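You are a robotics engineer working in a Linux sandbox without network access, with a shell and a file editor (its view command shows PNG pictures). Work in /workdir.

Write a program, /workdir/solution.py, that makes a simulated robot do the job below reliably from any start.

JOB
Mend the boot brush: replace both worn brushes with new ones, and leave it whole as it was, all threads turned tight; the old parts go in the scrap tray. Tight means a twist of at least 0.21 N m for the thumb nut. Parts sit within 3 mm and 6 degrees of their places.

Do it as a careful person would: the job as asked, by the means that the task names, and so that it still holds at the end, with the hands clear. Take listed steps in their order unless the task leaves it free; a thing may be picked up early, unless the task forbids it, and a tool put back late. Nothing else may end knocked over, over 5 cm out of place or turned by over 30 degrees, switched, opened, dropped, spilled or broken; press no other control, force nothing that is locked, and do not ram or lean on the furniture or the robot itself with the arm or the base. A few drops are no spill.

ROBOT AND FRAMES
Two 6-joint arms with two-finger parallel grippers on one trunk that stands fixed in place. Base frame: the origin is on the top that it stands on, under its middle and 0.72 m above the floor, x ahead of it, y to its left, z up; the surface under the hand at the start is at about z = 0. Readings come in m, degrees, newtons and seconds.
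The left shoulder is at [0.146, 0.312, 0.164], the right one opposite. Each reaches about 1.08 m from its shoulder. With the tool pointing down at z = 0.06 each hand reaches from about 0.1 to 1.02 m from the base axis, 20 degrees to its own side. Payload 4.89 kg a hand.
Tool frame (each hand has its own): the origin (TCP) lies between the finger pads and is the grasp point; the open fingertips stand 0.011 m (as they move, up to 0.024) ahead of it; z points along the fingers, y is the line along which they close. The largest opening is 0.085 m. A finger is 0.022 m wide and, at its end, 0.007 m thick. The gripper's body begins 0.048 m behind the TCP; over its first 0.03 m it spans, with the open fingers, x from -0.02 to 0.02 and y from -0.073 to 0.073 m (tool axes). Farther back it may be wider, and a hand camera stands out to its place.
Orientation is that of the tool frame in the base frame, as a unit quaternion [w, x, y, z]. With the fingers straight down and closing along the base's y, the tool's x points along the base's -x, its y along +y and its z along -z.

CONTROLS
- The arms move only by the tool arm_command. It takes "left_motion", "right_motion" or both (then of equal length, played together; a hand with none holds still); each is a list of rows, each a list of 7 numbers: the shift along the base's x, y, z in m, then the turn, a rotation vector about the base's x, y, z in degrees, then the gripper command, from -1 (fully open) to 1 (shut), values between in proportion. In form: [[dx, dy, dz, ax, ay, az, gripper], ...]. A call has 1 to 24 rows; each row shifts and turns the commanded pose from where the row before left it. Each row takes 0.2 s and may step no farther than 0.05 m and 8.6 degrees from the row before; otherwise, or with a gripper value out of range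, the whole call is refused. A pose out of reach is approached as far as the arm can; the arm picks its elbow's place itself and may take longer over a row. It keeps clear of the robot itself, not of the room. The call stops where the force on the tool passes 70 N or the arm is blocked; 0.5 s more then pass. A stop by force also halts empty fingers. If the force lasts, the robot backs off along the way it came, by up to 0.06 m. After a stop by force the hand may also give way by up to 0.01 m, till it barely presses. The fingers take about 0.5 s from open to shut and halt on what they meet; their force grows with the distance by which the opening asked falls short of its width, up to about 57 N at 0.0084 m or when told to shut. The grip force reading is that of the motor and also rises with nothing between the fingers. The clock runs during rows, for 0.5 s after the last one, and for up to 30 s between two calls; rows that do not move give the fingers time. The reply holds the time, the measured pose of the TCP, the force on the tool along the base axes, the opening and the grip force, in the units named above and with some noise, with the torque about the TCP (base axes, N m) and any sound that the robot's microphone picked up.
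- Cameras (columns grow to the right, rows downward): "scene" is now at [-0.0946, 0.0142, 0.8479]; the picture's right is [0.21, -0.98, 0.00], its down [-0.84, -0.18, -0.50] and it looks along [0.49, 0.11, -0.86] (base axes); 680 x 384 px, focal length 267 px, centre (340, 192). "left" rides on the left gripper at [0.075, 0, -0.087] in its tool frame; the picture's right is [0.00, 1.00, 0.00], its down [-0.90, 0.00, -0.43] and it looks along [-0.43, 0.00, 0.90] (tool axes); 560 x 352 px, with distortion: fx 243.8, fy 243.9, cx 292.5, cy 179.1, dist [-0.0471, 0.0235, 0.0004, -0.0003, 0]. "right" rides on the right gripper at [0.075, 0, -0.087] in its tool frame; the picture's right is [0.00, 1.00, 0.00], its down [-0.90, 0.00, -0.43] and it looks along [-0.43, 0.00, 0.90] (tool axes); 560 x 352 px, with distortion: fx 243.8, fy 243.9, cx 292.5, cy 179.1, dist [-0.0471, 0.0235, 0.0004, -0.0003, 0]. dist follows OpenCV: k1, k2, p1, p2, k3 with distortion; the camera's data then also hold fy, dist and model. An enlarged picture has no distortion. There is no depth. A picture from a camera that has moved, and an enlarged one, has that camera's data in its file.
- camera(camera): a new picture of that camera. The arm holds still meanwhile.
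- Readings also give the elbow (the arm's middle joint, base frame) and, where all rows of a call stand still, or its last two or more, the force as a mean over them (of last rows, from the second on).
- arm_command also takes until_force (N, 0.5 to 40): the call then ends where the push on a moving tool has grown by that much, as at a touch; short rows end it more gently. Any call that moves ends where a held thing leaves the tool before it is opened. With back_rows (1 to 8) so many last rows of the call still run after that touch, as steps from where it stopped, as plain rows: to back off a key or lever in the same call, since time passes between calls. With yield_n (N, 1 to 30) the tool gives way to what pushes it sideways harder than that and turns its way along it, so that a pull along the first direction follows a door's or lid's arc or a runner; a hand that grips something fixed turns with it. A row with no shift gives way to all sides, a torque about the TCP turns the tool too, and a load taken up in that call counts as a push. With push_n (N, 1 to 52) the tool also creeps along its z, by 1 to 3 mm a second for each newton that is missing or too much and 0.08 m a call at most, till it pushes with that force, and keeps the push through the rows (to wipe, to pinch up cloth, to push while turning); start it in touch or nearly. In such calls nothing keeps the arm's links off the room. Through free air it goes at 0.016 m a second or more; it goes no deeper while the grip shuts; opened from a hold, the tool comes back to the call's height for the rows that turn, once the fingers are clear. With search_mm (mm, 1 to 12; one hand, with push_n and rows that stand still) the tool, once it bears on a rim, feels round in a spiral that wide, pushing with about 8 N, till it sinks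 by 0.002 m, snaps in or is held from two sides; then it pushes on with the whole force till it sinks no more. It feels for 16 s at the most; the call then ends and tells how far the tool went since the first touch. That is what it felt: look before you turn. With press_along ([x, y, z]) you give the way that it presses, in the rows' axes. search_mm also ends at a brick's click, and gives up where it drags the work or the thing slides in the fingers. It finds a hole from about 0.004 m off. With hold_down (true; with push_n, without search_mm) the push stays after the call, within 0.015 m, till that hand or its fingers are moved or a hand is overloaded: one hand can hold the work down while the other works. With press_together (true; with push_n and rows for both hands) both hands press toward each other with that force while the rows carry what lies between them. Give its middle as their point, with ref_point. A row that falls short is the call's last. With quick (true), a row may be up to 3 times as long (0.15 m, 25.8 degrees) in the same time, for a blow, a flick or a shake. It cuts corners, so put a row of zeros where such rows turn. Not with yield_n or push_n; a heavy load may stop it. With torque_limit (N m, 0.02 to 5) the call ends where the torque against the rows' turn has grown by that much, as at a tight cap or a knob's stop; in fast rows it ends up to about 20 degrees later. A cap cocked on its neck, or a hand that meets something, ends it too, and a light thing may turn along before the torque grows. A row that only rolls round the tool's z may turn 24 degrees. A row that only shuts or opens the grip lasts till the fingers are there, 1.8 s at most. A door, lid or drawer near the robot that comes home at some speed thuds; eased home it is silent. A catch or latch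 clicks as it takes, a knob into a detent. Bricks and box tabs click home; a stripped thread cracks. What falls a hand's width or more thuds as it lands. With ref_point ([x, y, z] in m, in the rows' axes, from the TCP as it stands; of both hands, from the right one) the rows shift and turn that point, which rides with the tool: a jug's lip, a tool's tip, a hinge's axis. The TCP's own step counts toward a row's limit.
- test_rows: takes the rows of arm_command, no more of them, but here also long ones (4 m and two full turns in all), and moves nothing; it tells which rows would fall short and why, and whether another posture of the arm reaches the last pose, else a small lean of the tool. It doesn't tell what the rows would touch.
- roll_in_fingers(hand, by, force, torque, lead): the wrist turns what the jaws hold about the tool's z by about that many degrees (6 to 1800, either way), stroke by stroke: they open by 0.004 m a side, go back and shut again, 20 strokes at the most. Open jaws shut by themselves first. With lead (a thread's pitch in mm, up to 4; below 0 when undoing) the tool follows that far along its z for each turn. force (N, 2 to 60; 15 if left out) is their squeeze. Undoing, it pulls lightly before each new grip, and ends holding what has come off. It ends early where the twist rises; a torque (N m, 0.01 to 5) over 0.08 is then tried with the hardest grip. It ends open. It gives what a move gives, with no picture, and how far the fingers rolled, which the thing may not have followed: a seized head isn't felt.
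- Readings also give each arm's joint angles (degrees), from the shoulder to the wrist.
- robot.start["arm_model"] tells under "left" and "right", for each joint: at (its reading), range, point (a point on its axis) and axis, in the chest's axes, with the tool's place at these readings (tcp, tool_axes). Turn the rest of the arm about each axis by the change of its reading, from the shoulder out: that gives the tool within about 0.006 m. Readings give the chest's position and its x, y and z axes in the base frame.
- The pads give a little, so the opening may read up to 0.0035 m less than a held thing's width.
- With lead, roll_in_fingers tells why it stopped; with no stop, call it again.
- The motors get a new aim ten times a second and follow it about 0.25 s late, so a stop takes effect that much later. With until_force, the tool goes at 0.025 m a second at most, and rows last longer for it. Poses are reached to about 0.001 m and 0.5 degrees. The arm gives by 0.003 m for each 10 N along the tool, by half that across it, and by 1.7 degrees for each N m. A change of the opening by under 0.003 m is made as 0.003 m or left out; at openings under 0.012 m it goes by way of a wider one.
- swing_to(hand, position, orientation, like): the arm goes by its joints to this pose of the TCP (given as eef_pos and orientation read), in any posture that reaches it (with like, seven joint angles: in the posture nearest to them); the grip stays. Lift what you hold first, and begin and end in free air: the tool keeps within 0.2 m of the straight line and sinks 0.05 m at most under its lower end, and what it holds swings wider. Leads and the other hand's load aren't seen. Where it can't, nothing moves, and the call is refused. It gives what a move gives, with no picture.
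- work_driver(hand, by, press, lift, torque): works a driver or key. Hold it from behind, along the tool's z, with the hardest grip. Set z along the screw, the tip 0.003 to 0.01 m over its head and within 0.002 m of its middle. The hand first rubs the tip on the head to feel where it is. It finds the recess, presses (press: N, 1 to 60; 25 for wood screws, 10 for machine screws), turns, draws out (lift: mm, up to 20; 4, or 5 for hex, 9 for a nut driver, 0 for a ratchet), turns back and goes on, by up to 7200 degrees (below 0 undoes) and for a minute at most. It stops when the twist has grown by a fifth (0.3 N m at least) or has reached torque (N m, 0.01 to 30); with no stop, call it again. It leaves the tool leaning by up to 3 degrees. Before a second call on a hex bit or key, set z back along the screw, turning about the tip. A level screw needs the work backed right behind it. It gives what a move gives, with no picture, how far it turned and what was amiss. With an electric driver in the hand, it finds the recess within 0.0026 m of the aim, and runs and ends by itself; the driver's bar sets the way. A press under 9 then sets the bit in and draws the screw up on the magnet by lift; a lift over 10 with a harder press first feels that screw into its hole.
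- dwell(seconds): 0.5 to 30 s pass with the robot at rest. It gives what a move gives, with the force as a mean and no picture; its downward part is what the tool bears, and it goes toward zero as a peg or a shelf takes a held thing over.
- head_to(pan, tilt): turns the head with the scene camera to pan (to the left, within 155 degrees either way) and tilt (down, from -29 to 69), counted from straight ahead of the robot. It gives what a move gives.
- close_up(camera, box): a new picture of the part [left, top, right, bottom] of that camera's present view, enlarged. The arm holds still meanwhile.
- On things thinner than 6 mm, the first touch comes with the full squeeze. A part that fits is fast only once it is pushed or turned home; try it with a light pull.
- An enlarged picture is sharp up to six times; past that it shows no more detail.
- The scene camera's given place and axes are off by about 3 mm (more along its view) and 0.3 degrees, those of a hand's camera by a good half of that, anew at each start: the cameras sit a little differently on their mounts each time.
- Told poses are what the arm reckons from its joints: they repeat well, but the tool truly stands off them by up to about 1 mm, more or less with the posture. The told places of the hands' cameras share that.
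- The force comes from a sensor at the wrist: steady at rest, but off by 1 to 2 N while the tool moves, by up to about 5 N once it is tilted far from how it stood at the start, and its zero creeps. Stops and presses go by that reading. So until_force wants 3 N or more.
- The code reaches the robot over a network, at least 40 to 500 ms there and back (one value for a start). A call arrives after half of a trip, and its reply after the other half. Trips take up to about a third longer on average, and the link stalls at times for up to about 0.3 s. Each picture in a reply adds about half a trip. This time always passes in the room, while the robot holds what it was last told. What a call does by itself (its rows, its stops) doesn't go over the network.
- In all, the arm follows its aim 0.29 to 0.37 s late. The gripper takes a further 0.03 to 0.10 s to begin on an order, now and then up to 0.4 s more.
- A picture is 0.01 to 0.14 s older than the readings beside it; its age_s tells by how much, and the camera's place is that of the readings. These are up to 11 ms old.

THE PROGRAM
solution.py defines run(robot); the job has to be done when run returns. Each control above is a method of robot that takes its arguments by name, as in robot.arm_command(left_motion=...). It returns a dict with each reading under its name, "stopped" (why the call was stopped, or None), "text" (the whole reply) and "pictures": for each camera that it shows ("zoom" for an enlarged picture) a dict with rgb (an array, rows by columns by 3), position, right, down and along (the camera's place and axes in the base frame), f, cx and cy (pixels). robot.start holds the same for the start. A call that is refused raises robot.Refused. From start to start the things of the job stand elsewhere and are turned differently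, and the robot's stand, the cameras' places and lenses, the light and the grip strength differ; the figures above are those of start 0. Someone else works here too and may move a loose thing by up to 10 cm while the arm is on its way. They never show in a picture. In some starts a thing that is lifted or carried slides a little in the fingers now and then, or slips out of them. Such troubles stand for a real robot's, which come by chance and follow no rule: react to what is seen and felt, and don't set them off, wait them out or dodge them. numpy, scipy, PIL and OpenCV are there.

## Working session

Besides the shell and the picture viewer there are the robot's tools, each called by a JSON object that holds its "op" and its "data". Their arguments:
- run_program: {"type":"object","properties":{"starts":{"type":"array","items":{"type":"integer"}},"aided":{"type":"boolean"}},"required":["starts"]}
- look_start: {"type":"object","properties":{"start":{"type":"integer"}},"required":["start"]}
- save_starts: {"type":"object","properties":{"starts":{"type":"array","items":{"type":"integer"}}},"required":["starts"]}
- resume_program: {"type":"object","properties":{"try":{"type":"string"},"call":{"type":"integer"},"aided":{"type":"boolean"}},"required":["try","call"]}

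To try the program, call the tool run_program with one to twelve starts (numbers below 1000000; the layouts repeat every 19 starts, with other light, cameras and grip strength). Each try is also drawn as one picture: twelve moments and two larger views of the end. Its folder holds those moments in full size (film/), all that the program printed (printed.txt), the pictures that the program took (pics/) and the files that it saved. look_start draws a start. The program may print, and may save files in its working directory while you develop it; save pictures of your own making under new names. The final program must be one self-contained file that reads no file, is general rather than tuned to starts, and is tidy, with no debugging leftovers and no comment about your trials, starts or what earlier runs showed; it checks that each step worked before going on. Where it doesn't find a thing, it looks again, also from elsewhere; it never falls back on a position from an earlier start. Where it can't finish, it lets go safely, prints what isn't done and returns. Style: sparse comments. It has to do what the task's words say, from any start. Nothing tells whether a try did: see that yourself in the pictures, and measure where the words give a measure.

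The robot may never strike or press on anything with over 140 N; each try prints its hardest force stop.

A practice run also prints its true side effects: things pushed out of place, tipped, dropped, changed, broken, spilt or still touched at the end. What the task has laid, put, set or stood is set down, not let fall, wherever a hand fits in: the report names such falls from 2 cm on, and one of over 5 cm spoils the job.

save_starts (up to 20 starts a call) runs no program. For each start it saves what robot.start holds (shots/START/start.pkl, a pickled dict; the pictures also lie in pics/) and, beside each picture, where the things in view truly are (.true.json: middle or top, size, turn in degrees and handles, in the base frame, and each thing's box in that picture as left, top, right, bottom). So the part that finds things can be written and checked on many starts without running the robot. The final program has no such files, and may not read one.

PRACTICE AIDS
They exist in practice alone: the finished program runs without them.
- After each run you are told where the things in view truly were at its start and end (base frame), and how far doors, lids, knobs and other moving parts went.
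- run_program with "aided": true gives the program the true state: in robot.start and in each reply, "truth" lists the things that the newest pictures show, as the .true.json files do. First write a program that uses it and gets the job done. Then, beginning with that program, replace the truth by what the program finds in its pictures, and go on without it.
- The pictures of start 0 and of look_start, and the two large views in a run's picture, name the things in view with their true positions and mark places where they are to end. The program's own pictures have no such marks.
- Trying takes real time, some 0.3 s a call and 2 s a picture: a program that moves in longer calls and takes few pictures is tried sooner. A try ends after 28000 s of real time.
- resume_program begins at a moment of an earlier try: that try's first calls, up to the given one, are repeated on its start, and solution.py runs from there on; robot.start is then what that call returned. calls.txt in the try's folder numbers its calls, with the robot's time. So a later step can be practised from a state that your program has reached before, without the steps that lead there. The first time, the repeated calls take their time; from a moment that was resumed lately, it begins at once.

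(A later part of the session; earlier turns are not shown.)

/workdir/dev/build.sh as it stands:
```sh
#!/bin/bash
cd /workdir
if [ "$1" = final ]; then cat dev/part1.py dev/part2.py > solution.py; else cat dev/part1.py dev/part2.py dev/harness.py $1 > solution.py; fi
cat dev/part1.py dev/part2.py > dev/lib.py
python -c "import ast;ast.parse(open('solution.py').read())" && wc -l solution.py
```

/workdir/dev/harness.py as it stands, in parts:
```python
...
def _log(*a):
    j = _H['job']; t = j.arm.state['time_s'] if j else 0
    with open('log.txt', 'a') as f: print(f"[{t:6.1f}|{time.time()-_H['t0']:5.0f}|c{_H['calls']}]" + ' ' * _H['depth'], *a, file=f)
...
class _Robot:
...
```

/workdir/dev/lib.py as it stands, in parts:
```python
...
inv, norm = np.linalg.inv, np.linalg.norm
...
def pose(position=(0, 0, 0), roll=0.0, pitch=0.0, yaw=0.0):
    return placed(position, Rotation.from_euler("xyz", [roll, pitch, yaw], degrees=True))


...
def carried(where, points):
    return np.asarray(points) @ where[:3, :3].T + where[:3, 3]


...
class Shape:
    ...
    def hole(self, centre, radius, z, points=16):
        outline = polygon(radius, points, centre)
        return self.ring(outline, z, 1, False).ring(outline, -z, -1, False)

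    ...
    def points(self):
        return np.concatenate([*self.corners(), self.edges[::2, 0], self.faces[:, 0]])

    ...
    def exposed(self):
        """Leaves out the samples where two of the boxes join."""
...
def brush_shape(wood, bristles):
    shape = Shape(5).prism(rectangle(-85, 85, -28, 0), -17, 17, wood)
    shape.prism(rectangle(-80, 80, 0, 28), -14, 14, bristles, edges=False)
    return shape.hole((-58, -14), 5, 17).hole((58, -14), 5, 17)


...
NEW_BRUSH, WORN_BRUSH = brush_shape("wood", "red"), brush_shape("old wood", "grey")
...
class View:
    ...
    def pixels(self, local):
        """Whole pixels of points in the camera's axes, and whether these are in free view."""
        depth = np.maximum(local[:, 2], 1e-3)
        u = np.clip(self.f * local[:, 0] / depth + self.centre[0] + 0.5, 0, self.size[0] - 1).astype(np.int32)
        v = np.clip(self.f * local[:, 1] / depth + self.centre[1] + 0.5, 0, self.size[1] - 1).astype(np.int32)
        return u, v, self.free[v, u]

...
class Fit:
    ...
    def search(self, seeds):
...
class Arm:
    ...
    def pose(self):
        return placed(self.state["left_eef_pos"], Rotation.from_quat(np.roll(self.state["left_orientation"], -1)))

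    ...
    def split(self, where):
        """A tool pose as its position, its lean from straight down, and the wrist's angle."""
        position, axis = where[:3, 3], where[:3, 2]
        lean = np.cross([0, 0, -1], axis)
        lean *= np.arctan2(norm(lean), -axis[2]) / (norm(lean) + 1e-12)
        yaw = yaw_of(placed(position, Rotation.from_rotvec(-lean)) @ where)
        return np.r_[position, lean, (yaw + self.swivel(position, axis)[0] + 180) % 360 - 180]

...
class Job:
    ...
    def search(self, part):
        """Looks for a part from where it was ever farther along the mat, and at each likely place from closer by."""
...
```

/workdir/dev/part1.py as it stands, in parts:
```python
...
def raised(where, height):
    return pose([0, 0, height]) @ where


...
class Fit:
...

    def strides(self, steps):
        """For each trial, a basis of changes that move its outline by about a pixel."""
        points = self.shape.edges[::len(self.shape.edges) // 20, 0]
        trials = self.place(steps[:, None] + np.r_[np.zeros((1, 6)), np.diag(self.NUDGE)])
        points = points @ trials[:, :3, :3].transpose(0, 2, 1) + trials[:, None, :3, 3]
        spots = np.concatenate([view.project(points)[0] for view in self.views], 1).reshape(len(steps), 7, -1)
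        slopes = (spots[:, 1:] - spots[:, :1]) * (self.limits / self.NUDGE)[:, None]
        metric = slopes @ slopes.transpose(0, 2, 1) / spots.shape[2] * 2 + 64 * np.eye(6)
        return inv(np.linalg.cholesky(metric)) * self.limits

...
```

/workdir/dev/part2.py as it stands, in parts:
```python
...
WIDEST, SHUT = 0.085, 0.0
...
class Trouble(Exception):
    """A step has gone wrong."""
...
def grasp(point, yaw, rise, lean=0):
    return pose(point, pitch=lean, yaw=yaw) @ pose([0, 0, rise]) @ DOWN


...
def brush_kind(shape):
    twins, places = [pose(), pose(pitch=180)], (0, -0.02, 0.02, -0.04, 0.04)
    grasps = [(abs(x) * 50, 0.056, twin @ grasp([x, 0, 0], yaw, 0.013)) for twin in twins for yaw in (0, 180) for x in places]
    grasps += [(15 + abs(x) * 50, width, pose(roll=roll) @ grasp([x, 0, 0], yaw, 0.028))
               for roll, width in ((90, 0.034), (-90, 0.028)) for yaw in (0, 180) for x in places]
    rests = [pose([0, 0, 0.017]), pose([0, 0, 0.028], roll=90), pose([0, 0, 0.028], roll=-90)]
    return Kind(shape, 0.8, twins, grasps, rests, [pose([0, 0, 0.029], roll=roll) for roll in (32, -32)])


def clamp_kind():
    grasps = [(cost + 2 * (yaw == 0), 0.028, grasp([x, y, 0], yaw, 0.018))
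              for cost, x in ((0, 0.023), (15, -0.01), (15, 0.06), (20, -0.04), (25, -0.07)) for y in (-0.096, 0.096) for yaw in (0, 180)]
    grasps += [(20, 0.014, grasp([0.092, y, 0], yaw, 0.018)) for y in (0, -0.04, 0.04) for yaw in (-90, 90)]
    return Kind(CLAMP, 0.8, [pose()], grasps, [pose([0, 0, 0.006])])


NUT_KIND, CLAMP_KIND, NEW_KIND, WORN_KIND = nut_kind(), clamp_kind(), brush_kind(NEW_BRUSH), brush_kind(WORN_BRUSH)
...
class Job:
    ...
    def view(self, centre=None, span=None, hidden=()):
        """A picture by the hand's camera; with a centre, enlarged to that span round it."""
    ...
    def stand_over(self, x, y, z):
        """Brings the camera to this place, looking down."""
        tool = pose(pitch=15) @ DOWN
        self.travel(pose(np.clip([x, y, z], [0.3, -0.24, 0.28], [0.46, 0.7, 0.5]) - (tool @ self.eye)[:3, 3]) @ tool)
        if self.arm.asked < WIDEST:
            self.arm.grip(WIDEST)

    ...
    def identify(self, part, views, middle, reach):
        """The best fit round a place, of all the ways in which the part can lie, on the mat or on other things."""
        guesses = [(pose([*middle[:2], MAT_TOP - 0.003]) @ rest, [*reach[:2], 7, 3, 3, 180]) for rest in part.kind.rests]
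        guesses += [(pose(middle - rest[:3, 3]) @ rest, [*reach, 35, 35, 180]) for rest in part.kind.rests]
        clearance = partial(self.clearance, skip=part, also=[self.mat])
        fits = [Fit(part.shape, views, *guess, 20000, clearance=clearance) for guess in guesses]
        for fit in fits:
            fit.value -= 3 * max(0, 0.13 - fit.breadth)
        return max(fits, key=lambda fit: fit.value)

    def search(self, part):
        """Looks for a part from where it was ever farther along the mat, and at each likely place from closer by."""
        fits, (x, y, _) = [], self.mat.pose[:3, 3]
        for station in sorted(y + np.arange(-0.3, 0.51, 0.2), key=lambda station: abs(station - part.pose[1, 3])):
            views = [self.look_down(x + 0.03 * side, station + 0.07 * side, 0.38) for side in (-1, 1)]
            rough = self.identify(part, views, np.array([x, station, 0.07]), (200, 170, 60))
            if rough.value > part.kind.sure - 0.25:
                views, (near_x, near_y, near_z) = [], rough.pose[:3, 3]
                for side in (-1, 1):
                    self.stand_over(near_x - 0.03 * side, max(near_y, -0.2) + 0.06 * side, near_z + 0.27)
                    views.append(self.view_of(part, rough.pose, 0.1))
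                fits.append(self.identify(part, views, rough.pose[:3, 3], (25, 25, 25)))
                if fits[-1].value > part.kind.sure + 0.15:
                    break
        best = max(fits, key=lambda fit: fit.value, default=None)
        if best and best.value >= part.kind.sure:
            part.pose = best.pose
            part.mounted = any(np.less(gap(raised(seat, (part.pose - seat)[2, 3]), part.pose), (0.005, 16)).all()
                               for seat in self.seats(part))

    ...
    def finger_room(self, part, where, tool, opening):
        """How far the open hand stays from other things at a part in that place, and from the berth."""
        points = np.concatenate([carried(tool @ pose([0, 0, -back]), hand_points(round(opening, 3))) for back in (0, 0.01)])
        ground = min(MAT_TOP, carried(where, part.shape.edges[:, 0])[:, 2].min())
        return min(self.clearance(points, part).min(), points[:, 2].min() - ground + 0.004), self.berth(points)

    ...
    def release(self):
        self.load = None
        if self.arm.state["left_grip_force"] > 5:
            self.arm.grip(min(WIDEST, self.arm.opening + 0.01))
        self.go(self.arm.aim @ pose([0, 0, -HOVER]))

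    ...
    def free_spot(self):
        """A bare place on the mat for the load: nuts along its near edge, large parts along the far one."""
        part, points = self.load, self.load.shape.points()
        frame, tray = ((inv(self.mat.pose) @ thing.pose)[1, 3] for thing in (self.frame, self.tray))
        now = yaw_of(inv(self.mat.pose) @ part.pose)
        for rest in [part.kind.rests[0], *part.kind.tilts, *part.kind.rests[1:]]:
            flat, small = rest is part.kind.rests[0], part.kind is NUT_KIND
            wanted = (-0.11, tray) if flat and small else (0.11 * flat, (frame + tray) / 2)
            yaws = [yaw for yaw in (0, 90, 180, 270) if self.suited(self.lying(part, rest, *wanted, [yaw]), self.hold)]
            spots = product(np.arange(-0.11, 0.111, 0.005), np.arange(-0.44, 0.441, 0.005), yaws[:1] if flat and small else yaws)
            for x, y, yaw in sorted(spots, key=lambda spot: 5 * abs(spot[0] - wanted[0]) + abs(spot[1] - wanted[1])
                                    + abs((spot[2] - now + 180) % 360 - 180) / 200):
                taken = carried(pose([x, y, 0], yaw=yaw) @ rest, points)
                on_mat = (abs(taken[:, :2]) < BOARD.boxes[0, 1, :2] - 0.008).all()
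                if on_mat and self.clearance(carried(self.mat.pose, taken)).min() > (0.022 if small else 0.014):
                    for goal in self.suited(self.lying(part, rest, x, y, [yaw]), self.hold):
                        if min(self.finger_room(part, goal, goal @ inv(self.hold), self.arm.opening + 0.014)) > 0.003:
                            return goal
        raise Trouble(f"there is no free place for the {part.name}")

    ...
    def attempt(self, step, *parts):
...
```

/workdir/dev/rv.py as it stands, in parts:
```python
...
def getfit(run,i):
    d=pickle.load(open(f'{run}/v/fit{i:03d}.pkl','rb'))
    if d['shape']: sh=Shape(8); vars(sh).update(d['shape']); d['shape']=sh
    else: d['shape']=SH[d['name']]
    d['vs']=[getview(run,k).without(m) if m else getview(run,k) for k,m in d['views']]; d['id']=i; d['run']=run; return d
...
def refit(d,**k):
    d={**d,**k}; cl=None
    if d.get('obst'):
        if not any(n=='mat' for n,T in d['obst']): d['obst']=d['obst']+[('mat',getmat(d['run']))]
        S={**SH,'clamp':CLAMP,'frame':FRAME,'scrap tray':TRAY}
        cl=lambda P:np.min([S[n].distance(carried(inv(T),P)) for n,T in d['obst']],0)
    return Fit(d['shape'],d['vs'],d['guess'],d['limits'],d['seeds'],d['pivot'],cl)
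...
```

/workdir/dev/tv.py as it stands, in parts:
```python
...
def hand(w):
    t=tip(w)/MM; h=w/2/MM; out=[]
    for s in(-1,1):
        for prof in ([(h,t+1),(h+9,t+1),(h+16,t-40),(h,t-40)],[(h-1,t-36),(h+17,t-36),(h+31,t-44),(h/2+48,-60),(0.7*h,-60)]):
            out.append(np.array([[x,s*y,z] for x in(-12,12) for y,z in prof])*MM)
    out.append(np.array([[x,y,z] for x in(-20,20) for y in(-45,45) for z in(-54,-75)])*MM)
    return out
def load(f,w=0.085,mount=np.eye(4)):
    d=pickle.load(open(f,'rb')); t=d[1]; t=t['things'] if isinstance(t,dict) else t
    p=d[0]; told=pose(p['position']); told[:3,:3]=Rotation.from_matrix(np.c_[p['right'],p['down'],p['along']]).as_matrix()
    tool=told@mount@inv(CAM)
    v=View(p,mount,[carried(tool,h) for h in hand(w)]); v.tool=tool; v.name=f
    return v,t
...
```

```bash
cd /workdir && dev/sl 018_start32 | awk '/DROP worn/{on=1} on&&k++<16' | cut -c1-190; python dev/rv.py runs/018_start32 62 73 76
```

```text
[ 567.9|c309] DROP worn brush row 2 of 11
[ 572.2|c310] !! Trouble('the worn brush slipped out of the fingers')
[ 594.6|c324] search worn brush#1
    FIT55 v[48, 49] worn brush [545.9 -30.8 88.8][57. 42. 67.2]v val 0.84 e 0.50 l 0.67 b 0.21 err [175.9 -37.8 51.8] yaw 104.0 tilt 90 [0.57, 0.69, 0.73, 0.7, 0.84, 0.66]
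    FIT62 v[50, 51] worn brush [518.7 -26.6 52.7][-83.9 -1.1 -90.2] val 0.88 e 0.82 l 0.12 b 0.06 err [148.7 -33.6 15.7] yaw 104.0 tilt 90 [0.71, 0.64, 0.78, 0.78, 0.84, 0.88]
    FIT66 v[52, 53] worn brush [569.8 -39. 77.8][2.6 36.3 2. ] val 0.80 e 0.54 l 0.52 b 0.38 err [199.8 -46. 40.8] yaw 104.0 tilt 90 [0.66, 0.77, 0.64, 0.8, 0.7, 0.71]
    FIT73 v[54, 55] worn brush [598.2 -51.4 92.3][48.6 -38.2 119.1] val 0.88 e 0.77 l 0.22 b 0.17 err [228.2 -58.4 55.3] yaw 104.0 tilt 90 [0.72, 0.57, 0.6, 0.7, 0.88, 0.78]
    FIT76 v[56, 57] worn brush [369.7 5.4 36.4][88.9 0.5 176.8] val 0.97 e 0.72 l 0.50 b 0.24 err [-0.3 -1.6 -0.6] yaw 104.0 tilt 90 [0.72, 0.97, 0.6, 0.66, 0.77, 0.74]
    FIT82 v[58, 59] worn brush [370.1 6.4 38.2][88.9 0.4 176.7]v val 0.76 e 0.54 l 0.44 b 0.10 err [0.1 -0.6 1.2] yaw 104.0 tilt 90 [0.64, 0.76, 0.66, 0.69, 0.76, 0.69]
    FIT89 v[60, 61] worn brush [227.8 416.7 41.4][-84.7 -0.1 89.9]v val 0.78 e 0.51 l 0.53 b 0.05 err [-142.2 124.7 -32.6] yaw -90.0 tilt 0 [0.28, 0.69, 0.78, 0.62, 0.67, 0.72]
    FIT95 v[62, 63] worn brush [227. 466.2 40. ][-84.6 0.4 90.2] val 0.79 e 0.50 l 0.59 b 0.06 err [-143. 174.2 -34. ] yaw -90.0 tilt 0 [0.49, 0.73, 0.79, 0.56, 0.73, 0.79]
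    FIT101 v[64, 65] worn brush [224.3 467.2 35.8][-88.3 1. 90.2]v val 0.76 e 0.50 l 0.53 b 0.05 err [-145.7 175.2 -38.2] yaw -90.0 tilt 0 [0.52, 0.7, 0.76, 0.66, 0.66, 0.76]
[ 774.5|c388] !! Trouble('there is no room to take the worn brush')
[ 790.6|c399] search worn brush#1
    FIT117 v[75, 76] worn brush [555.4 -40.4 106.3][1.3 43.1 2.6] val 0.80 e 0.51 l 0.58 b 0.39 err [185.4 -47.4 69.3] yaw 104.0 tilt 90 [0.66, 0.78, 0.7, 0.8, 0.78, 0.71]
    FIT124 v[77, 78] worn brush [586.1 -17.5 113.8][51.9 38.5 64.1] val 0.89 e 0.80 l 0.18 b 0.16 err [216.1 -24.5 76.8] yaw 104.0 tilt 90 [0.71, 0.7, 0.6, 0.8, 0.89, 0.75]
```

View /workdir/pics/a.png

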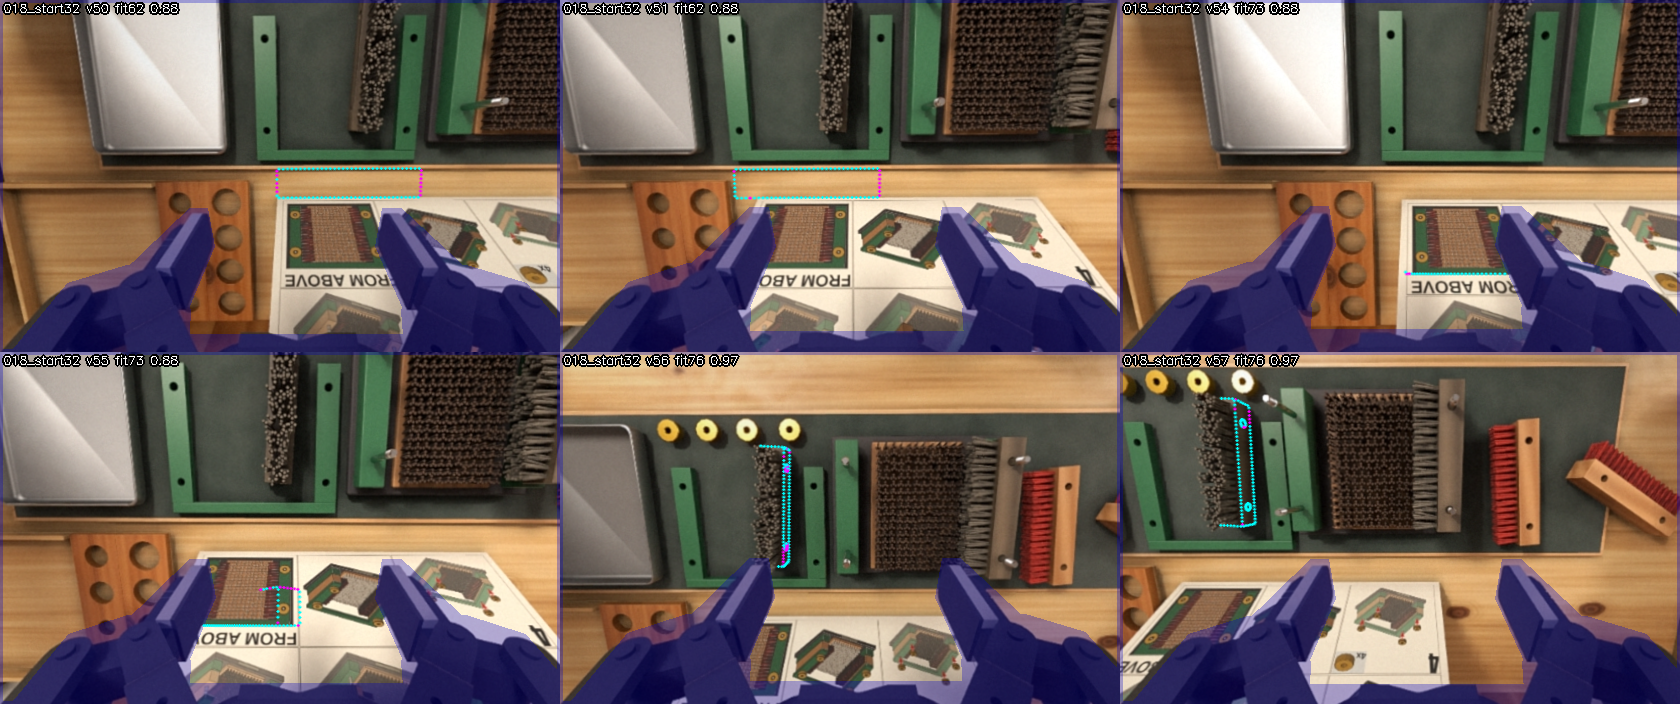

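```bash
cd /workdir && cat dev/t12.py; for r in runs/018_start3*; do echo $r $(grep -c ' identify worn' $r/log.txt) $(grep -c ' identify new' $r/log.txt) $(grep -c ' identify clamp' $r/log.txt) $(grep -c ' identify thumb' $r/log.txt); done; python - <<'P'
import glob,json,numpy as np
for s in (37,):
    prev=None
    for f in sorted(glob.glob(f'/workdir/runs/021_start{s}/pics/*_left.json')):
        j=json.load(open(f)); print(f.split('/')[-1][:3],np.round(np.array(j['position'])*1000).astype(int),end=' | ')
P
```

```text
from rv import *
for run,groups in (('016_start25',[19,25]),('016_start26',[19,25,31,37,59,65,148,154]),('016_start24',[19,25,78,84]),('016_start27',[85,91,135,141])):
    for g in groups:
        fs=[refit(getfit('runs/'+run,g+k)) for k in range(6)]
        b=max(fs,key=lambda f:f.value)
        print(run[-2:],g,desc(b),'|',' '.join(f'{f.value:.2f}/{f.breadth:.2f}' for f in fs),flush=True)
runs/018_start32 25 0 2 0
runs/018_start33 8 8 4 22
runs/018_start34 8 6 6 32
runs/018_start35 0 0 6 24
000 [375 581 423] | 007 [360 400 500] | 010 [ 359 -120  500] | 230 [468 115 247] | 239 [ 493 -129  171] | 241 [ 493 -132  150] | 245 [ 493 -131  166] | 249 [445 129 219] | 258 [ 446 -308  180] | 260 [ 445 -306  162] | 264 [ 444 -306  178] | 269 [ 371 -240  380] | 271 [ 371 -108  380] | 277 [295 292 219] | 285 [ 298 -234  180] | 287 [ 300 -235  162] | 292 [ 301 -235  178] | 297 [ 372 -240  380] | 299 [ 372 -110  380] | 304 [296 415 173] | 317 [446 126 260] | 319 [444 127 242] | 325 [443 126 221] | 331 [266 497 171] | 347 [295 290 260] | 349 [295 291 241] | 351 [296 291 240] | 367 [295 291 260] | 369 [298 293 240] | 371 [297 292 240] | 373 [296 293 242] | 380 [296 292 219] | 387 [ 494 -132  166] | 400 [360 400 500] | 402 [ 359 -121  499] | 405 [340 -74 380] | 407 [400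  66 380] | 412 [ 424 -114  284] | 416 [364   7 285] | 419 [ 372 -240  300] | 421 [ 374 -234  300] | 434 [ 492 -150  166] | 447 [468 113 255] | 449 [468 114 234] | 451 [468 112 234] | 453 [468 114 235] | 459 [468 114 248] | 816 [360 400 500] | 818 [ 359 -120  500] | 822 [ 371 -239  299] | 824 [ 373 -233  299] | 
```

```bash
cd /workdir && cat > dev/t15.py <<'P'
from rv import *
import re,sys
def groups(run):
    out=[];g=None
    for l in open(f'runs/{run}/log.txt'):
        if g is not None and 'FIT' in l: g.append(int(re.search(r'FIT(\d+)',l).group(1))); continue
        if g: out.append(g)
        g=[] if ' identify ' in l else None
    return out
def hidden(f):
    P=carried(f.pose,f.shape.points())
    return 1-np.mean([v.pixels(carried(inv(v.pose),P)[:,:,None])[2].mean() for v in f.views])
def err(f,d):
    tr=[x for x in d['vs'][-1].truth if x['name']==d['name']]
    return min([norm(f.pose[:3,3]-x['centre']) for x in tr] or [9])*1000
for run in sys.argv[2:]:
    G=groups(run); prev=None
    for g in G:
        d=getfit('runs/'+run,g[0]); close=d['limits'][0]<50
        if close and sys.argv[1] in d['name']:
            ds=[getfit('runs/'+run,k) for k in g]; rv_=getfit('runs/'+run,prev[0])['vs']; s=f'{run[-2:]} {g[0]:3d}'
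            for extra in ([],rv_):
                fs=[refit(x,vs=extra+x['vs']) for x in ds]
                b=max(fs,key=lambda f:f.value-3*max(0,.13-f.breadth)-.5*hidden(f))
                s+=f' | err {err(b,d):4.0f} v {b.value:.2f} e {b.edge:.2f} l {b.look:.2f} b {b.breadth:.2f} h {hidden(b):.2f} z {b.pose[2,3]*1000:.0f}'
            print(s,flush=True)
        prev=g
P
cd /workdir && (timeout 560 python dev/t15.py worn 018_start32 > /tmp/a.txt 2>&1 & timeout 560 python dev/t15.py worn 018_start33 018_start34 > /tmp/b.txt 2>&1; wait); cat /tmp/a.txt /tmp/b.txt
```

```text
32  57 | err  214 v 0.72 e 0.58 l 0.27 b 0.14 h 0.13 z 24 | err  198 v 0.73 e 0.53 l 0.41 b 0.18 h 0.40 z 63
32  69 | err  203 v 0.86 e 0.61 l 0.51 b 0.16 h 0.11 z 46 | err  223 v 0.67 e 0.40 l 0.55 b 0.31 h 0.02 z 46
32  81 | err    2 v 0.76 e 0.55 l 0.44 b 0.10 h 0.00 z 39 | err    1 v 0.84 e 0.61 l 0.46 b 0.18 h 0.01 z 38
32  99 | err  216 v 0.52 e 0.36 l 0.32 b 0.15 h 0.00 z 26 | err  236 v 0.73 e 0.42 l 0.62 b 0.06 h 0.17 z 32
32 120 | err  189 v 0.91 e 0.81 l 0.20 b 0.15 h 0.15 z 107 | err  213 v 0.71 e 0.56 l 0.29 b 0.17 h 0.16 z 31
32 132 | err  426 v 0.63 e 0.40 l 0.45 b 0.39 h 0.57 z 8 | err  439 v 0.63 e 0.37 l 0.51 b 0.29 h 0.66 z -1
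32 144 | err    1 v 0.77 e 0.56 l 0.43 b 0.10 h 0.00 z 38 | err    1 v 0.88 e 0.64 l 0.48 b 0.18 h 0.01 z 38
32 156 | err   39 v 0.69 e 0.38 l 0.63 b 0.21 h 0.00 z 113 | err   41 v 0.71 e 0.39 l 0.65 b 0.22 h 0.00 z 115
32 168 | err  234 v 0.92 e 0.74 l 0.35 b 0.02 h 0.00 z 49 | err  234 v 0.49 e 0.28 l 0.43 b 0.17 h 0.13 z 27
32 189 | err  229 v 0.89 e 0.53 l 0.72 b 0.33 h 0.09 z 57 | err  218 v 0.83 e 0.63 l 0.40 b 0.19 h 0.24 z 21
32 210 | err    4 v 0.77 e 0.54 l 0.44 b 0.11 h 0.00 z 40 | err    2 v 0.79 e 0.57 l 0.43 b 0.11 h 0.00 z 39
32 222 | err  233 v 0.87 e 0.80 l 0.15 b 0.18 h 0.22 z 139 | err  231 v 0.79 e 0.69 l 0.20 b 0.17 h 0.43 z 128
33 114 | err    1 v 1.20 e 0.83 l 0.72 b 0.23 h 0.01 z 26 | err    0 v 1.19 e 0.82 l 0.74 b 0.21 h 0.01 z 26
33 142 | err   44 v 0.71 e 0.35 l 0.71 b 0.27 h 0.00 z 72 | err   55 v 0.71 e 0.39 l 0.65 b 0.24 h 0.01 z 83
33 154 | err  338 v 0.97 e 0.80 l 0.35 b 0.12 h 0.21 z 123 | err  345 v 0.71 e 0.57 l 0.29 b 0.13 h 0.19 z 98
33 166 | err    1 v 1.16 e 0.81 l 0.71 b 0.19 h 0.00 z 71 | err    1 v 1.15 e 0.79 l 0.72 b 0.22 h 0.00 z 71
34 237 | err  467 v 0.70 e 0.37 l 0.66 b 0.18 h 0.02 z 42 | err  451 v 0.66 e 0.34 l 0.65 b 0.17 h 0.00 z 62
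34 249 | err    4 v 1.02 e 0.66 l 0.71 b 0.22 h 0.01 z 123 | err    1 v 1.16 e 0.76 l 0.80 b 0.23 h 0.00 z 124
34 277 | err   33 v 1.08 e 0.86 l 0.44 b 0.08 h 0.00 z 61 | err   35 v 0.72 e 0.37 l 0.71 b 0.21 h 0.01 z 64
34 289 | err    1 v 1.10 e 0.74 l 0.73 b 0.26 h 0.00 z 70 | err    1 v 1.14 e 0.78 l 0.73 b 0.26 h 0.02 z 70
```

```bash
cd /workdir && python - <<'P'
p=open('dev/part1.py').read()
p=p.replace("    return shape.hole((-58, -14), 5, 17).hole((58, -14), 5, 17)\n","    return shape.hole((-58, -14), 5, 17).hole((58, -14), 5, 17).exposed()\n")
open('dev/part1.py','w').write(p)
P
cat dev/part1.py dev/part2.py > dev/lib.py; python -c "
import sys; sys.path.insert(0,'dev')
from lib import *
print(len(WORN_BRUSH.edges),len(WORN_BRUSH.faces))
import final_021 as o; print(len(o.WORN_BRUSH.edges),len(o.WORN_BRUSH.faces))"
sed -i 's/for extra in (\[\],rv_):/for extra in (rv_,):/' dev/t15.py
(timeout 560 python dev/t15.py worn 018_start32 > /tmp/a.txt 2>&1 & timeout 560 python dev/t15.py brush 018_start33 018_start34 > /tmp/b.txt 2>&1; wait); cat /tmp/a.txt /tmp/b.txt
```

```text
252 143
252 170
32  57 | err  197 v 0.77 e 0.51 l 0.51 b 0.15 h 0.40 z 67
32  69 | err  207 v 0.69 e 0.49 l 0.40 b 0.18 h 0.17 z 54
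32  81 | err    1 v 0.89 e 0.61 l 0.55 b 0.19 h 0.01 z 38
32  99 | err  230 v 0.76 e 0.43 l 0.67 b 0.07 h 0.17 z 32
32 120 | err  192 v 0.72 e 0.60 l 0.24 b 0.11 h 0.13 z 46
32 132 | err  436 v 0.69 e 0.39 l 0.61 b 0.36 h 0.62 z -4
32 144 | err    1 v 0.92 e 0.64 l 0.56 b 0.18 h 0.01 z 38
32 156 | err   41 v 0.70 e 0.39 l 0.62 b 0.22 h 0.00 z 115
32 168 | err  234 v 0.52 e 0.28 l 0.48 b 0.17 h 0.14 z 26
32 189 | err  233 v 0.71 e 0.36 l 0.70 b 0.38 h 0.05 z 48
32 210 | err    5 v 0.95 e 0.53 l 0.85 b 0.13 h 0.00 z 41
32 222 | err  232 v 0.80 e 0.62 l 0.35 b 0.13 h 0.41 z 133
33 114 | err    0 v 1.22 e 0.82 l 0.81 b 0.21 h 0.01 z 26
33 142 | err   45 v 0.80 e 0.40 l 0.81 b 0.23 h 0.01 z 73
33 154 | err  304 v 0.65 e 0.35 l 0.59 b 0.39 h 0.05 z 91
33 166 | err    1 v 1.21 e 0.79 l 0.84 b 0.22 h 0.00 z 71
33 195 | err   41 v 0.71 e 0.38 l 0.65 b 0.16 h 0.11 z 66
33 207 | err  249 v 0.73 e 0.61 l 0.25 b 0.05 h 0.21 z 37
33 219 | err   11 v 1.17 e 0.67 l 0.99 b 0.19 h 0.00 z 27
33 250 | err    1 v 1.28 e 0.78 l 0.99 b 0.20 h 0.00 z 26
34 237 | err  464 v 0.68 e 0.32 l 0.72 b 0.13 h 0.01 z 46
34 249 | err    1 v 1.23 e 0.76 l 0.93 b 0.23 h 0.00 z 124
34 277 | err   45 v 0.71 e 0.35 l 0.72 b 0.16 h 0.06 z 67
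34 289 | err    1 v 1.23 e 0.78 l 0.90 b 0.26 h 0.02 z 70
34 319 | err    2 v 1.21 e 0.72 l 0.97 b 0.28 h 0.01 z 24
34 349 | err   35 v 0.69 e 0.35 l 0.69 b 0.17 h 0.00 z 102
34 361 | err    1 v 1.20 e 0.70 l 0.99 b 0.24 h 0.04 z 26
```

```bash
cd /workdir && for r in runs/01[4-8]_start*; do [ -f $r/log.txt ] && grep -H 'FIT.* v\[[0-9]*\] .*brush.*tilt \([6-9][0-9]\|1[01][0-9]\)$' $r/log.txt | sed 's/log.txt:.*FIT/ /; s/  */ /g' | cut -c1-170; done | head -30
```

```text
(no output)
```

```bash
cd /workdir && cat dev/x1.py; echo ------; cat dev/x4.py; ls runs/018_start32/v/state*; sed -n 305,312p runs/018_start32/calls.txt; grep -n "DROP worn" -A4 runs/018_start32/log.txt | cut -c1-200; grep -c ' test ' runs/018_start32/log.txt
```

```text
def run(robot):
    arm=Arm(robot); p=np.array(robot.start['right_eef_pos'])
    def park(q):
        nonlocal p
        for sh in ((q-p)*[0,0,1],(q-p)*[1,1,0]):
            n=min(24,int(norm(sh)/.04)+1); o=robot.arm_command(right_motion=[[*map(float,sh/n),0,0,0,-1]]*n)
        p=q; return o
    first=True
    for q in ([.48,-.70,.5],[.40,-.80,.5],[.25,-.88,.5],[.1,-.92,.5]):
        o=park(np.array(q)); print(q,o['right_joint angles'],o['stopped'])
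        pic=robot.camera(camera='right')
        if first: arm.go(raised(arm.aim,.1)); arm.go(pose([.37,0,.3])@DOWN); first=False
        for z in (.04,.17,.3,.45):
            line=''
            for x in (.25,.32,.45):
                for y in (-.15,-.23,-.31,-.40):
                    t=robot.test_rows(left_motion=[[x-.37,y,z-.3,0,0,0,-1]])['text']
                    line+='X' if 'short' in t and 'meet' in t else '.'
                line+=' '
            print('  ',z,line)
    print(t[:400])
------

# practice only: where the tightening ends
def _mend4(s):
    s.arm.park_other(); s.find_parts(); arm = s.arm
    def Y(nut): return int(min((x for x in _H['truth'] if x['name'] == 'thumb nut'), key=lambda x: norm(nut.pose[:3, 3] - x['centre']))['yaw'])
    seen = []; ob = s.observe
    def observe(nut):
        ok = ob(nut); seen.append(Y(nut)); return ok
    s.observe = observe
    for nut in s.nuts:
        for back in (40, 52, 64):
            s.take_hold(nut, wrist=0); w = arm.state['left_grip_force']; arm.roll(back, SHUT); s.release(); seen.clear()
            s.tighten(nut); print(w, *seen, end=' | ')
        print()
Job.mend = _mend4
runs/018_start32/v/state0000.pkl
runs/018_start32/v/state0003.pkl
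runs/018_start32/v/state0032.pkl
runs/018_start32/v/state0068.pkl
runs/018_start32/v/state0105.pkl
runs/018_start32/v/state0143.pkl
runs/018_start32/v/state0184.pkl
runs/018_start32/v/state0300.pkl
305 558.5 s arm_command
306 561.0 s arm_command
307 562.7 s arm_command
308 567.0 s arm_command
309 567.9 s arm_command
310 572.2 s arm_command
311 573.3 s arm_command
312 574.3 s arm_command
467:[ 567.9| 1316|c309]     DROP worn brush row 2 of 11
468-[ 567.9| 1322|c310]       > 18  [ 370.7 -308.   165.5][   0.3   -0.1 -179.7]v j -122.6 F [-0.3, 1.0, -0.6] M [-0.15, -0.03, 0.01] w 0.0 40.7 ['heard: thud']
469-[ 572.2| 1322|c310]     !! Trouble('the worn brush slipped out of the fingers')
470-[ 572.2| 1322|c310] let_go
471-[ 572.2| 1322|c310]  release
52
```

```bash
cd /workdir && python - <<'P'
p=open('dev/part1.py').read()
p=p.replace('''    def strides(self, steps):''','''    def hidden(self):
        """The share of the fitted shape that lies outside the pictures or behind the hand."""
        points = carried(self.pose, self.shape.points())
        return 1 - np.mean([view.pixels(carried(inv(view.pose), points)[:, :, None])[2] for view in self.views])

    def strides(self, steps):''')
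open('dev/part1.py','w').write(p)
p=open('dev/part2.py').read()
def rep(a,b):
    global p
    assert p.count(a)==1,a
    p=p.replace(a,b)
rep("fit.value -= 3 * max(0, 0.13 - fit.breadth)","fit.value -= 3 * max(0, 0.13 - fit.breadth) + fit.hidden() / 2")
rep('''                views, (near_x, near_y, near_z) = [], rough.pose[:3, 3]
                for side in (-1, 1):
                    self.stand_over(near_x - 0.03 * side, max(near_y, -0.2) + 0.06 * side, near_z + 0.27)
''','''                views, apart = ([], 0.06) if part.kind is NUT_KIND else (views, 0.1)
                near_x, near_y, near_z = rough.pose[:3, 3]
                for side in (-1, 1):
                    self.stand_over(near_x - 0.03 * side, max(near_y, -0.2) + apart * side, near_z + 0.27)
''')
rep("grasp([0.092, y, 0], yaw, 0.018))","grasp([0.092, y, 0], yaw, 0.019))")
rep('''                        if min(self.finger_room(part, goal, goal @ inv(self.hold), self.arm.opening + 0.014)) > 0.003:
''','''                        tool = raised(goal, 0.002) @ inv(self.hold)
                        if min(self.finger_room(part, goal, tool, self.arm.opening + 0.014)) > 0.003:
''')
rep('''        if self.arm.state["left_grip_force"] > 5:''','''        if self.arm.asked == SHUT or self.arm.state["left_grip_force"] > 5:''')
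open('dev/part2.py','w').write(p)
P
cat > dev/x5.py <<'P'

# practice only: goes on from a moment of an earlier try
def run(robot):
    try:
        now = robot.start; r = _Robot(robot); r.start = pickle.load(open(f'/workdir/shots/{_START}/start.pkl', 'rb'))
        s = Job(r); s.arm.state.update({k: v for k, v in now.items() if k != 'pictures'}); s.arm.aim = s.arm.pose; s.arm.asked = SHUT
        d = pickle.load(open(_STATE, 'rb'))
        for t, v in zip([s.mat, s.frame, s.tray] + s.parts, d.pop('things')): vars(t).update(v)
        vars(s).update(d)
        _go_on(s)
        print('done')
    except Exception: _log(traceback.format_exc()); print('CRASH', traceback.format_exc()[-300:])
def _again(s, step, part):
    part.mounted = False; first = [True]
    def st(part):
        if first.pop() if first else False: raise Trouble('slipped')
        return step(part)
    s.attempt(st, part)
P
cat > /tmp/r32.py <<'P'
_START, _STATE = 32, '/workdir/runs/018_start32/v/state0300.pkl'
def _go_on(s): _again(s, s.scrap, s.worn[0]); s.attempt(s.scrap, s.worn[1]); s.attempt(s.look_over)
P
dev/build.sh "dev/x5.py /tmp/r32.py"; ls shots | tr '\n' ' '
```

```text
1436 solution.py
0 1 10 11 12 13 14 15 16 17 18 2 3 4 5 6 7 8 9 
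```

{"op": "save_starts", "data": {"starts": [32,35]}}

```text
shots/32: start.pkl, pics/000_scene.true.json, pics/000_right.true.json, pics/000_left.true.json
shots/35: start.pkl, pics/000_scene.true.json, pics/000_right.true.json, pics/000_left.true.json
```

{"op": "resume_program", "data": {"try": "018_start32", "call": 310, "aided": true}}

```text
start 32: the program ran to its end; ended at 1171 s after 262 calls; force stops 0; side effects: scrub worn is still touched; picture: runs/023_start32/film.png
truly, at the start (base frame, m): boot brush frame middle [0.37, 0.21, 0.063], turned -90.0 degrees; new brush middle [0.407, 0.574, 0.025], turned 150.0 degrees; new brush middle [0.399, 0.408, 0.026], turned -85.0 degrees; clamp frame middle [0.377, 0.21, 0.097], turned -90.0 degrees; thumb nut middle [0.312, 0.306, 0.111], turned -90.0 degrees; thumb nut middle [0.428, 0.306, 0.111], turned -90.0 degrees; thumb nut middle [0.312, 0.114, 0.111], turned -90.0 degrees; thumb nut middle [0.428, 0.114, 0.111], turned -90.0 degrees; worn brush middle [0.37, 0.292, 0.074], turned -90.0 degrees; worn brush middle [0.37, 0.128, 0.074], turned 90.0 degrees; scrub scrap top [0.37, -0.27, 0.013], turned -90.0 degrees; boot brush leaflet middle [0.65, 0.095, 0.133], turned -90.0 degrees; repair work board middle [0.37, 0.095, 0.005], turned -90.0 degrees; scrap tray middle [0.37, -0.27, 0.022], turned -90.0 degrees
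truly, at the end (base frame, m): boot brush frame middle [0.37, 0.21, 0.063], turned -90.0 degrees; new brush middle [0.399, 0.408, 0.026], turned -85.0 degrees; clamp frame middle [0.403, -0.031, 0.015], turned -90.0 degrees; thumb nut middle [0.261, 0.034, 0.017], turned 142.0 degrees; thumb nut middle [0.261, -0.026, 0.017], turned -75.0 degrees; thumb nut middle [0.261, -0.136, 0.017], turned -38.0 degrees; thumb nut middle [0.261, -0.082, 0.017], turned -39.0 degrees; worn brush middle [0.37, 0.292, 0.074], turned -90.0 degrees; worn brush middle [0.37, -0.061, 0.037], turned -91.0 degrees; scrub scrap top [0.37, -0.27, 0.013], turned -90.0 degrees; repair work board middle [0.37, 0.095, 0.005], turned -90.0 degrees; scrap tray middle [0.37, -0.27, 0.022], turned -90.0 degrees; boot brush leaflet middle [0.65, 0.095, 0.133], turned -90.0 degrees; welcome tray middle [0.64, -0.335, 0.014], turned 0.0 degrees
truly, parts that move: folding table key drawer slides from 0 (shut) to 456 (open) mm: 0 at the start, 0 to 0 on the way, 0 at the end
Trying again: slipped.
Trying again: the fingers missed the worn brush.
Trying again: the worn brush isn't where it was.
Trying again: the fingers missed the worn brush.
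CRASH goals)
    ~~~~~~~~~~~~~~^^^^^^^^^^^^^
  File "solution.py", line 1357, in g
    try: return f(self, *a, **k)
                ~^^^^^^^^^^^^^^^
  File "solution.py", line 1032, in take_hold
    raise Trouble(f"the fingers missed the {part.name}")
<run_path>.Trouble: the fingers missed the worn brush
```

```bash
cd /workdir && dev/sl 023_start32 | cut -c1-170 | head -40; grep -v ' test ' runs/023_start32/log.txt | awk '/take_hold worn/{c++} c==1&&k++<16' | sed "s/ F \[/ F[/; s/, /,/g; s/  */ /g; s/|[ 0-9]*|/|/; s/\[ /[/g; s/ \]/]/g; s/'until_force': /uf/" | cut -c1-190
```

```text
== 023_start32
[ 594.4|c14] search worn brush#1
    FIT9 v[4, 5] worn brush [519.3 179.5 11.8][-81.7 -1.5 -90.9] val 0.83 e 0.61 l 0.44 b 0.03 err [149.3 -112.5 -62.2] yaw -90.0 tilt 0 [0.69, 0.67, 0.7, 0.69, 0.81, 0.8
    FIT11 v[4, 5, 6, 7] worn brush [370. 6. 37.][88.6 0.2 176.5] val 0.94 e 0.68 l 0.52 b 0.19 err [-0. -1. 0.] yaw 104.0 tilt 90 [0.41, 0.94, 0.63, 0.56, 0.67, 0.66]
    FIT20 v[8, 9] worn brush [368.3 10.9 47.7][78. -5.7 -3.1] val 0.93 e 0.52 l 0.82 b 0.12 err [-1.7 3.9 10.7] yaw 104.0 tilt 90 [0.7, 0.85, 0.71, 0.63, 0.93, 0.85]
    FIT23 v[8, 9, 10, 11] worn brush [369.7 6. 37.2][88.2 0.2 176.4] val 0.87 e 0.57 l 0.59 b 0.15 err [-0.3 -1. 0.2] yaw 104.0 tilt 90 [0.63, 0.87, 0.64, 0.62, 0.85, 0.6
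    FIT30 v[12, 13] worn brush [227.6 430.9 39.9][-84.6 -0.7 89.7]v val 0.84 e 0.51 l 0.65 b 0.06 err [-142.4 138.9 -34.1] yaw -90.0 tilt 0 [0.57, 0.7, 0.84, 0.68, 0.74, 
    FIT38 v[12, 13, 14, 15] worn brush [359.6 292.8 110.8][63.7 0.3 -179.9] val 0.74 e 0.45 l 0.58 b 0.12 err [-10.4 0.8 36.8] yaw -90.0 tilt 0 [0.15, 0.35, 0.51, 0.64, 0
    FIT43 v[16, 17] worn brush [540.1 -43.7 113.7][25.7 38.9 24.8] val 0.86 e 0.41 l 0.90 b 0.33 err [170.1 -50.7 76.7] yaw 104.0 tilt 90 [0.48, 0.62, 0.73, 0.86, 0.66, 0
    FIT48 v[16, 17, 18, 19] worn brush [366.3 -377.5 33.3][-89.1 0.1 0.1] val 0.73 e 0.38 l 0.70 b 0.14 err [-3.7 -384.5 -3.7] yaw 104.0 tilt 90 [0.51, 0.43, 0.73, 0.58, 
    FIT57 v[20, 21] worn brush [243.3 458.4 115.2][-66.7 -44.4 73.3]v val 0.82 e 0.51 l 0.62 b 0.06 err [-126.7 166.4 41.2] yaw -90.0 tilt 0 [0.6, 0.73, 0.81, 0.6, 0.78, 
[ 793.4|c86] !! Trouble('the fingers missed the worn brush')
[ 813.6|c99] search worn brush#1
    FIT72 v[32, 33] worn brush [370.8 9.6 41.9][78.9 2.6 -3.4] val 0.97 e 0.55 l 0.84 b 0.15 err [0.8 2.6 4.9] yaw 104.0 tilt 90 [0.61, 0.84, 0.66, 0.76, 0.97, 0.7]
    FIT75 v[32, 33, 34, 35] worn brush [370.1 5.5 36.7][88.7 -0.2 176.5] val 0.90 e 0.59 l 0.62 b 0.15 err [0.1 -1.5 -0.3] yaw 104.0 tilt 90 [0.63, 0.9, 0.63, 0.65, 0.83,
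    FIT84 v[36, 37] worn brush [366.9 18.8 59.7][74.4 -2.2 -2.3]v val 0.92 e 0.55 l 0.75 b 0.12 err [-3.1 11.8 22.7] yaw 104.0 tilt 90 [0.55, 0.78, 0.75, 0.72, 0.92, 0.83
    FIT87 v[36, 37, 38, 39] worn brush [369.8 5.6 37. ][88.6 -0.1 176.4]v val 0.96 e 0.66 l 0.59 b 0.21 err [-0.2 -1.4 -0. ] yaw 104.0 tilt 90 [0.45, 0.96, 0.64, 0.65, 0.
    FIT95 v[40, 41] worn brush [541.4 -44.5 122.6][26. 35.9 23.7] val 0.85 e 0.40 l 0.90 b 0.34 err [171.4 -51.5 85.6] yaw 104.0 tilt 90 [0.62, 0.6, 0.75, 0.85, 0.79, 0.7
    FIT102 v[40, 41, 42, 43] worn brush [370.5 10.8 34.9][73.2 -0.2 -3.2] val 0.91 e 0.58 l 0.65 b 0.20 err [0.5 3.8 -2.1] yaw 104.0 tilt 90 [0.62, 0.87, 0.72, 0.69, 0.91
    FIT108 v[44, 45] worn brush [373.4 294.5 113.3][62.8 -4.1 178.1] val 0.79 e 0.47 l 0.64 b 0.18 err [3.4 2.5 39.3] yaw -90.0 tilt 0 [0.35, 0.59, 0.72, 0.71, 0.79, 0.73
    FIT114 v[44, 45, 46, 47] worn brush [367.4 293. 110.6][63.7 0.3 -179.8] val 0.82 e 0.51 l 0.62 b 0.14 err [-2.6 1. 36.6] yaw -90.0 tilt 0 [0.59, 0.58, 0.55, 0.68, 0.8
    FIT121 v[48, 49] worn brush [212. 479.2 7.4][-82.3 -0.2 89.5]v val 0.83 e 0.46 l 0.73 b 0.04 err [-158. 187.2 -66.6] yaw -90.0 tilt 0 [0.34, 0.7, 0.81, 0.59, 0.76, 0.
[ 993.6|c171] !! Trouble("the worn brush isn't where it was")
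[1012.9|c183] search worn brush#1
    FIT133 v[60, 61] worn brush [369.9 -60.6 37.7][89.5 -0. -179.3] val 0.93 e 0.70 l 0.45 b 0.16 err [-0.1 -0.6 0.7] yaw 104.0 tilt 90 [0.7, 0.93, 0.78, 0.71, 0.92, 0.75
    FIT139 v[60, 61, 62, 63] worn brush [370.1 -60.5 36.6][89.7 -0. -179.3] val 0.98 e 0.71 l 0.53 b 0.16 err [0.1 -0.5 -0.4] yaw 104.0 tilt 90 [0.65, 0.98, 0.6, 0.63, 0.
[1082.6|c216] !! Trouble('the fingers missed the worn brush')
[1102.0|c229] search worn brush#1
    FIT155 v[74, 75] worn brush [369.8 -61.1 37.1][89.4 -0.3 -179.2]v val 0.94 e 0.72 l 0.45 b 0.15 err [-0.2 -1.1 0.1] yaw 104.0 tilt 90 [0.69, 0.94, 0.75, 0.75, 0.94, 0
    FIT161 v[74, 75, 76, 77] worn brush [370. -61.2 37. ][89.5 0.1 -179.2]v val 1.00 e 0.74 l 0.53 b 0.15 err [-0. -1.2 0. ] yaw 104.0 tilt 90 [0.65, 1.0, 0.54, 0.65, 1.0
[1171.4|c262] !! Trouble('the fingers missed the worn brush')
[1171.4|c262] Traceback (most recent call last):
[782.7|c79] take_hold worn brush#1 .
[782.7|c79] approach worn brush#1 . 31.8
[782.7|c80] > 1 [349. 33.3 184.5][-0.1 15.3 0.2]v j 32.0 F[-0.7,0.4,0.0] M [-0.06,-0.09,0.01] w 0.0423 0.0 
[785.1|c80] travel [369.6 4.2 110.][1.4 -0.2 -3.5]v
[785.1|c81] > 2 [369.5 3. 184.9][1.6 0. -3.4]v j 35.7 F[-1.1,0.5,0.3] M [-0.08,-0.15,0.0] w 0.0423 0.1 
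[786.1|c82] > 2 [369.5 4. 110.4][1.6 0. -3.4]v j 35.6 F[-0.8,1.0,0.6] M [-0.14,-0.11,0.0] w 0.0423 0.0 
[787.2|c82] observe worn brush#1
[787.2|c83] FIT64 v[28] worn brush [370.2 6.6 37.2][88.6 0.1 176.4] val 0.91 e 0.68 l 0.46 b 0.14 err [0.2 -0.4 0.2] yaw 104.0 tilt 90
[787.2|c84] > 1 [369.7 4.6 100.7][1.5 0. -3.4]v j 35.5 F[-0.9,0.6,0.6] M [-0.09,-0.12,0.01] w 0.0423 0.1 
[789.8|c85] > 9 {uf8} [370.2 5.7 65.3][1.5 0. -3.4]v j 35.4 F[-0.8,0.9,0.2] M [-0.12,-0.11,0.01] w 0.0423 0.0 
[792.3|c86] > 1 [370.2 5.8 65.4][1.5 0. -3.4]v j 35.4 F[-1.2,1.5,0.6] M [-0.19,-0.22,0.01] w 0.0241 50.9 
[793.4|c86] !! Trouble('the fingers missed the worn brush')
[793.4|c86] let_go
[793.4|c86] release
[793.4|c87] > 1 [370.1 5.8 65.4][1.5 0. -3.4]v j 35.4 F[-0.5,1.0,-0.1] M [-0.13,-0.07,0.0] w 0.0339 0.0 
[794.4|c88] > 2 [370. 4.5 110.3][1.5 0. -3.4]v j 35.5 F[-0.6,1.8,-0.2] M [-0.25,-0.07,0.0] w 0.0339 0.1 
```

```bash
cd /workdir && sed -i 's/((90, 0.034), (-90, 0.028))/((90, 0.034), (-90, 0.026))/' dev/part2.py && dev/build.sh "dev/x5.py /tmp/r32.py"
```

```text
1436 solution.py
```

{"op": "resume_program", "data": {"try": "018_start32", "call": 310, "aided": true}}

```text
start 32: the program ran to its end; ended at 912 s after 172 calls; force stops 0; side effects: none; picture: runs/024_start32/film.png
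truly, at the start (base frame, m): boot brush frame middle [0.37, 0.21, 0.063], turned -90.0 degrees; new brush middle [0.407, 0.574, 0.025], turned 150.0 degrees; new brush middle [0.399, 0.408, 0.026], turned -85.0 degrees; clamp frame middle [0.377, 0.21, 0.097], turned -90.0 degrees; thumb nut middle [0.312, 0.306, 0.111], turned -90.0 degrees; thumb nut middle [0.428, 0.306, 0.111], turned -90.0 degrees; thumb nut middle [0.312, 0.114, 0.111], turned -90.0 degrees; thumb nut middle [0.428, 0.114, 0.111], turned -90.0 degrees; worn brush middle [0.37, 0.292, 0.074], turned -90.0 degrees; worn brush middle [0.37, 0.128, 0.074], turned 90.0 degrees; scrub scrap top [0.37, -0.27, 0.013], turned -90.0 degrees; boot brush leaflet middle [0.65, 0.095, 0.133], turned -90.0 degrees; repair work board middle [0.37, 0.095, 0.005], turned -90.0 degrees; scrap tray middle [0.37, -0.27, 0.022], turned -90.0 degrees
truly, at the end (base frame, m): boot brush frame middle [0.37, 0.21, 0.063], turned -90.0 degrees; new brush middle [0.399, 0.408, 0.026], turned -85.0 degrees; clamp frame middle [0.403, -0.031, 0.015], turned -90.0 degrees; thumb nut middle [0.261, 0.034, 0.017], turned 142.0 degrees; thumb nut middle [0.261, -0.026, 0.017], turned -75.0 degrees; thumb nut middle [0.261, -0.136, 0.017], turned -38.0 degrees; thumb nut middle [0.261, -0.082, 0.017], turned -39.0 degrees; worn brush middle [0.371, -0.233, 0.03], turned -90.0 degrees; worn brush middle [0.37, -0.308, 0.03], turned -90.0 degrees; scrub scrap top [0.37, -0.27, 0.013], turned -90.0 degrees; hall light switch middle [0.837, 0.73, 0.43], turned to 16.0 degrees (shut 0.0, open 16.0)
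truly, parts that move: entrance door lever turns from 0 (shut) to 35 (open) degrees: -0 at the start, -0 to -0 on the way, -0 at the end; folding table key drawer slides from 0 (shut) to 456 (open) mm: 0 at the start, 0 to 0 on the way, 0 at the end; hall light switch turns from 0 (shut) to 16 (open) degrees: 16 at the start, 16 to 16 on the way, 16 at the end
Trying again: slipped.
done
```

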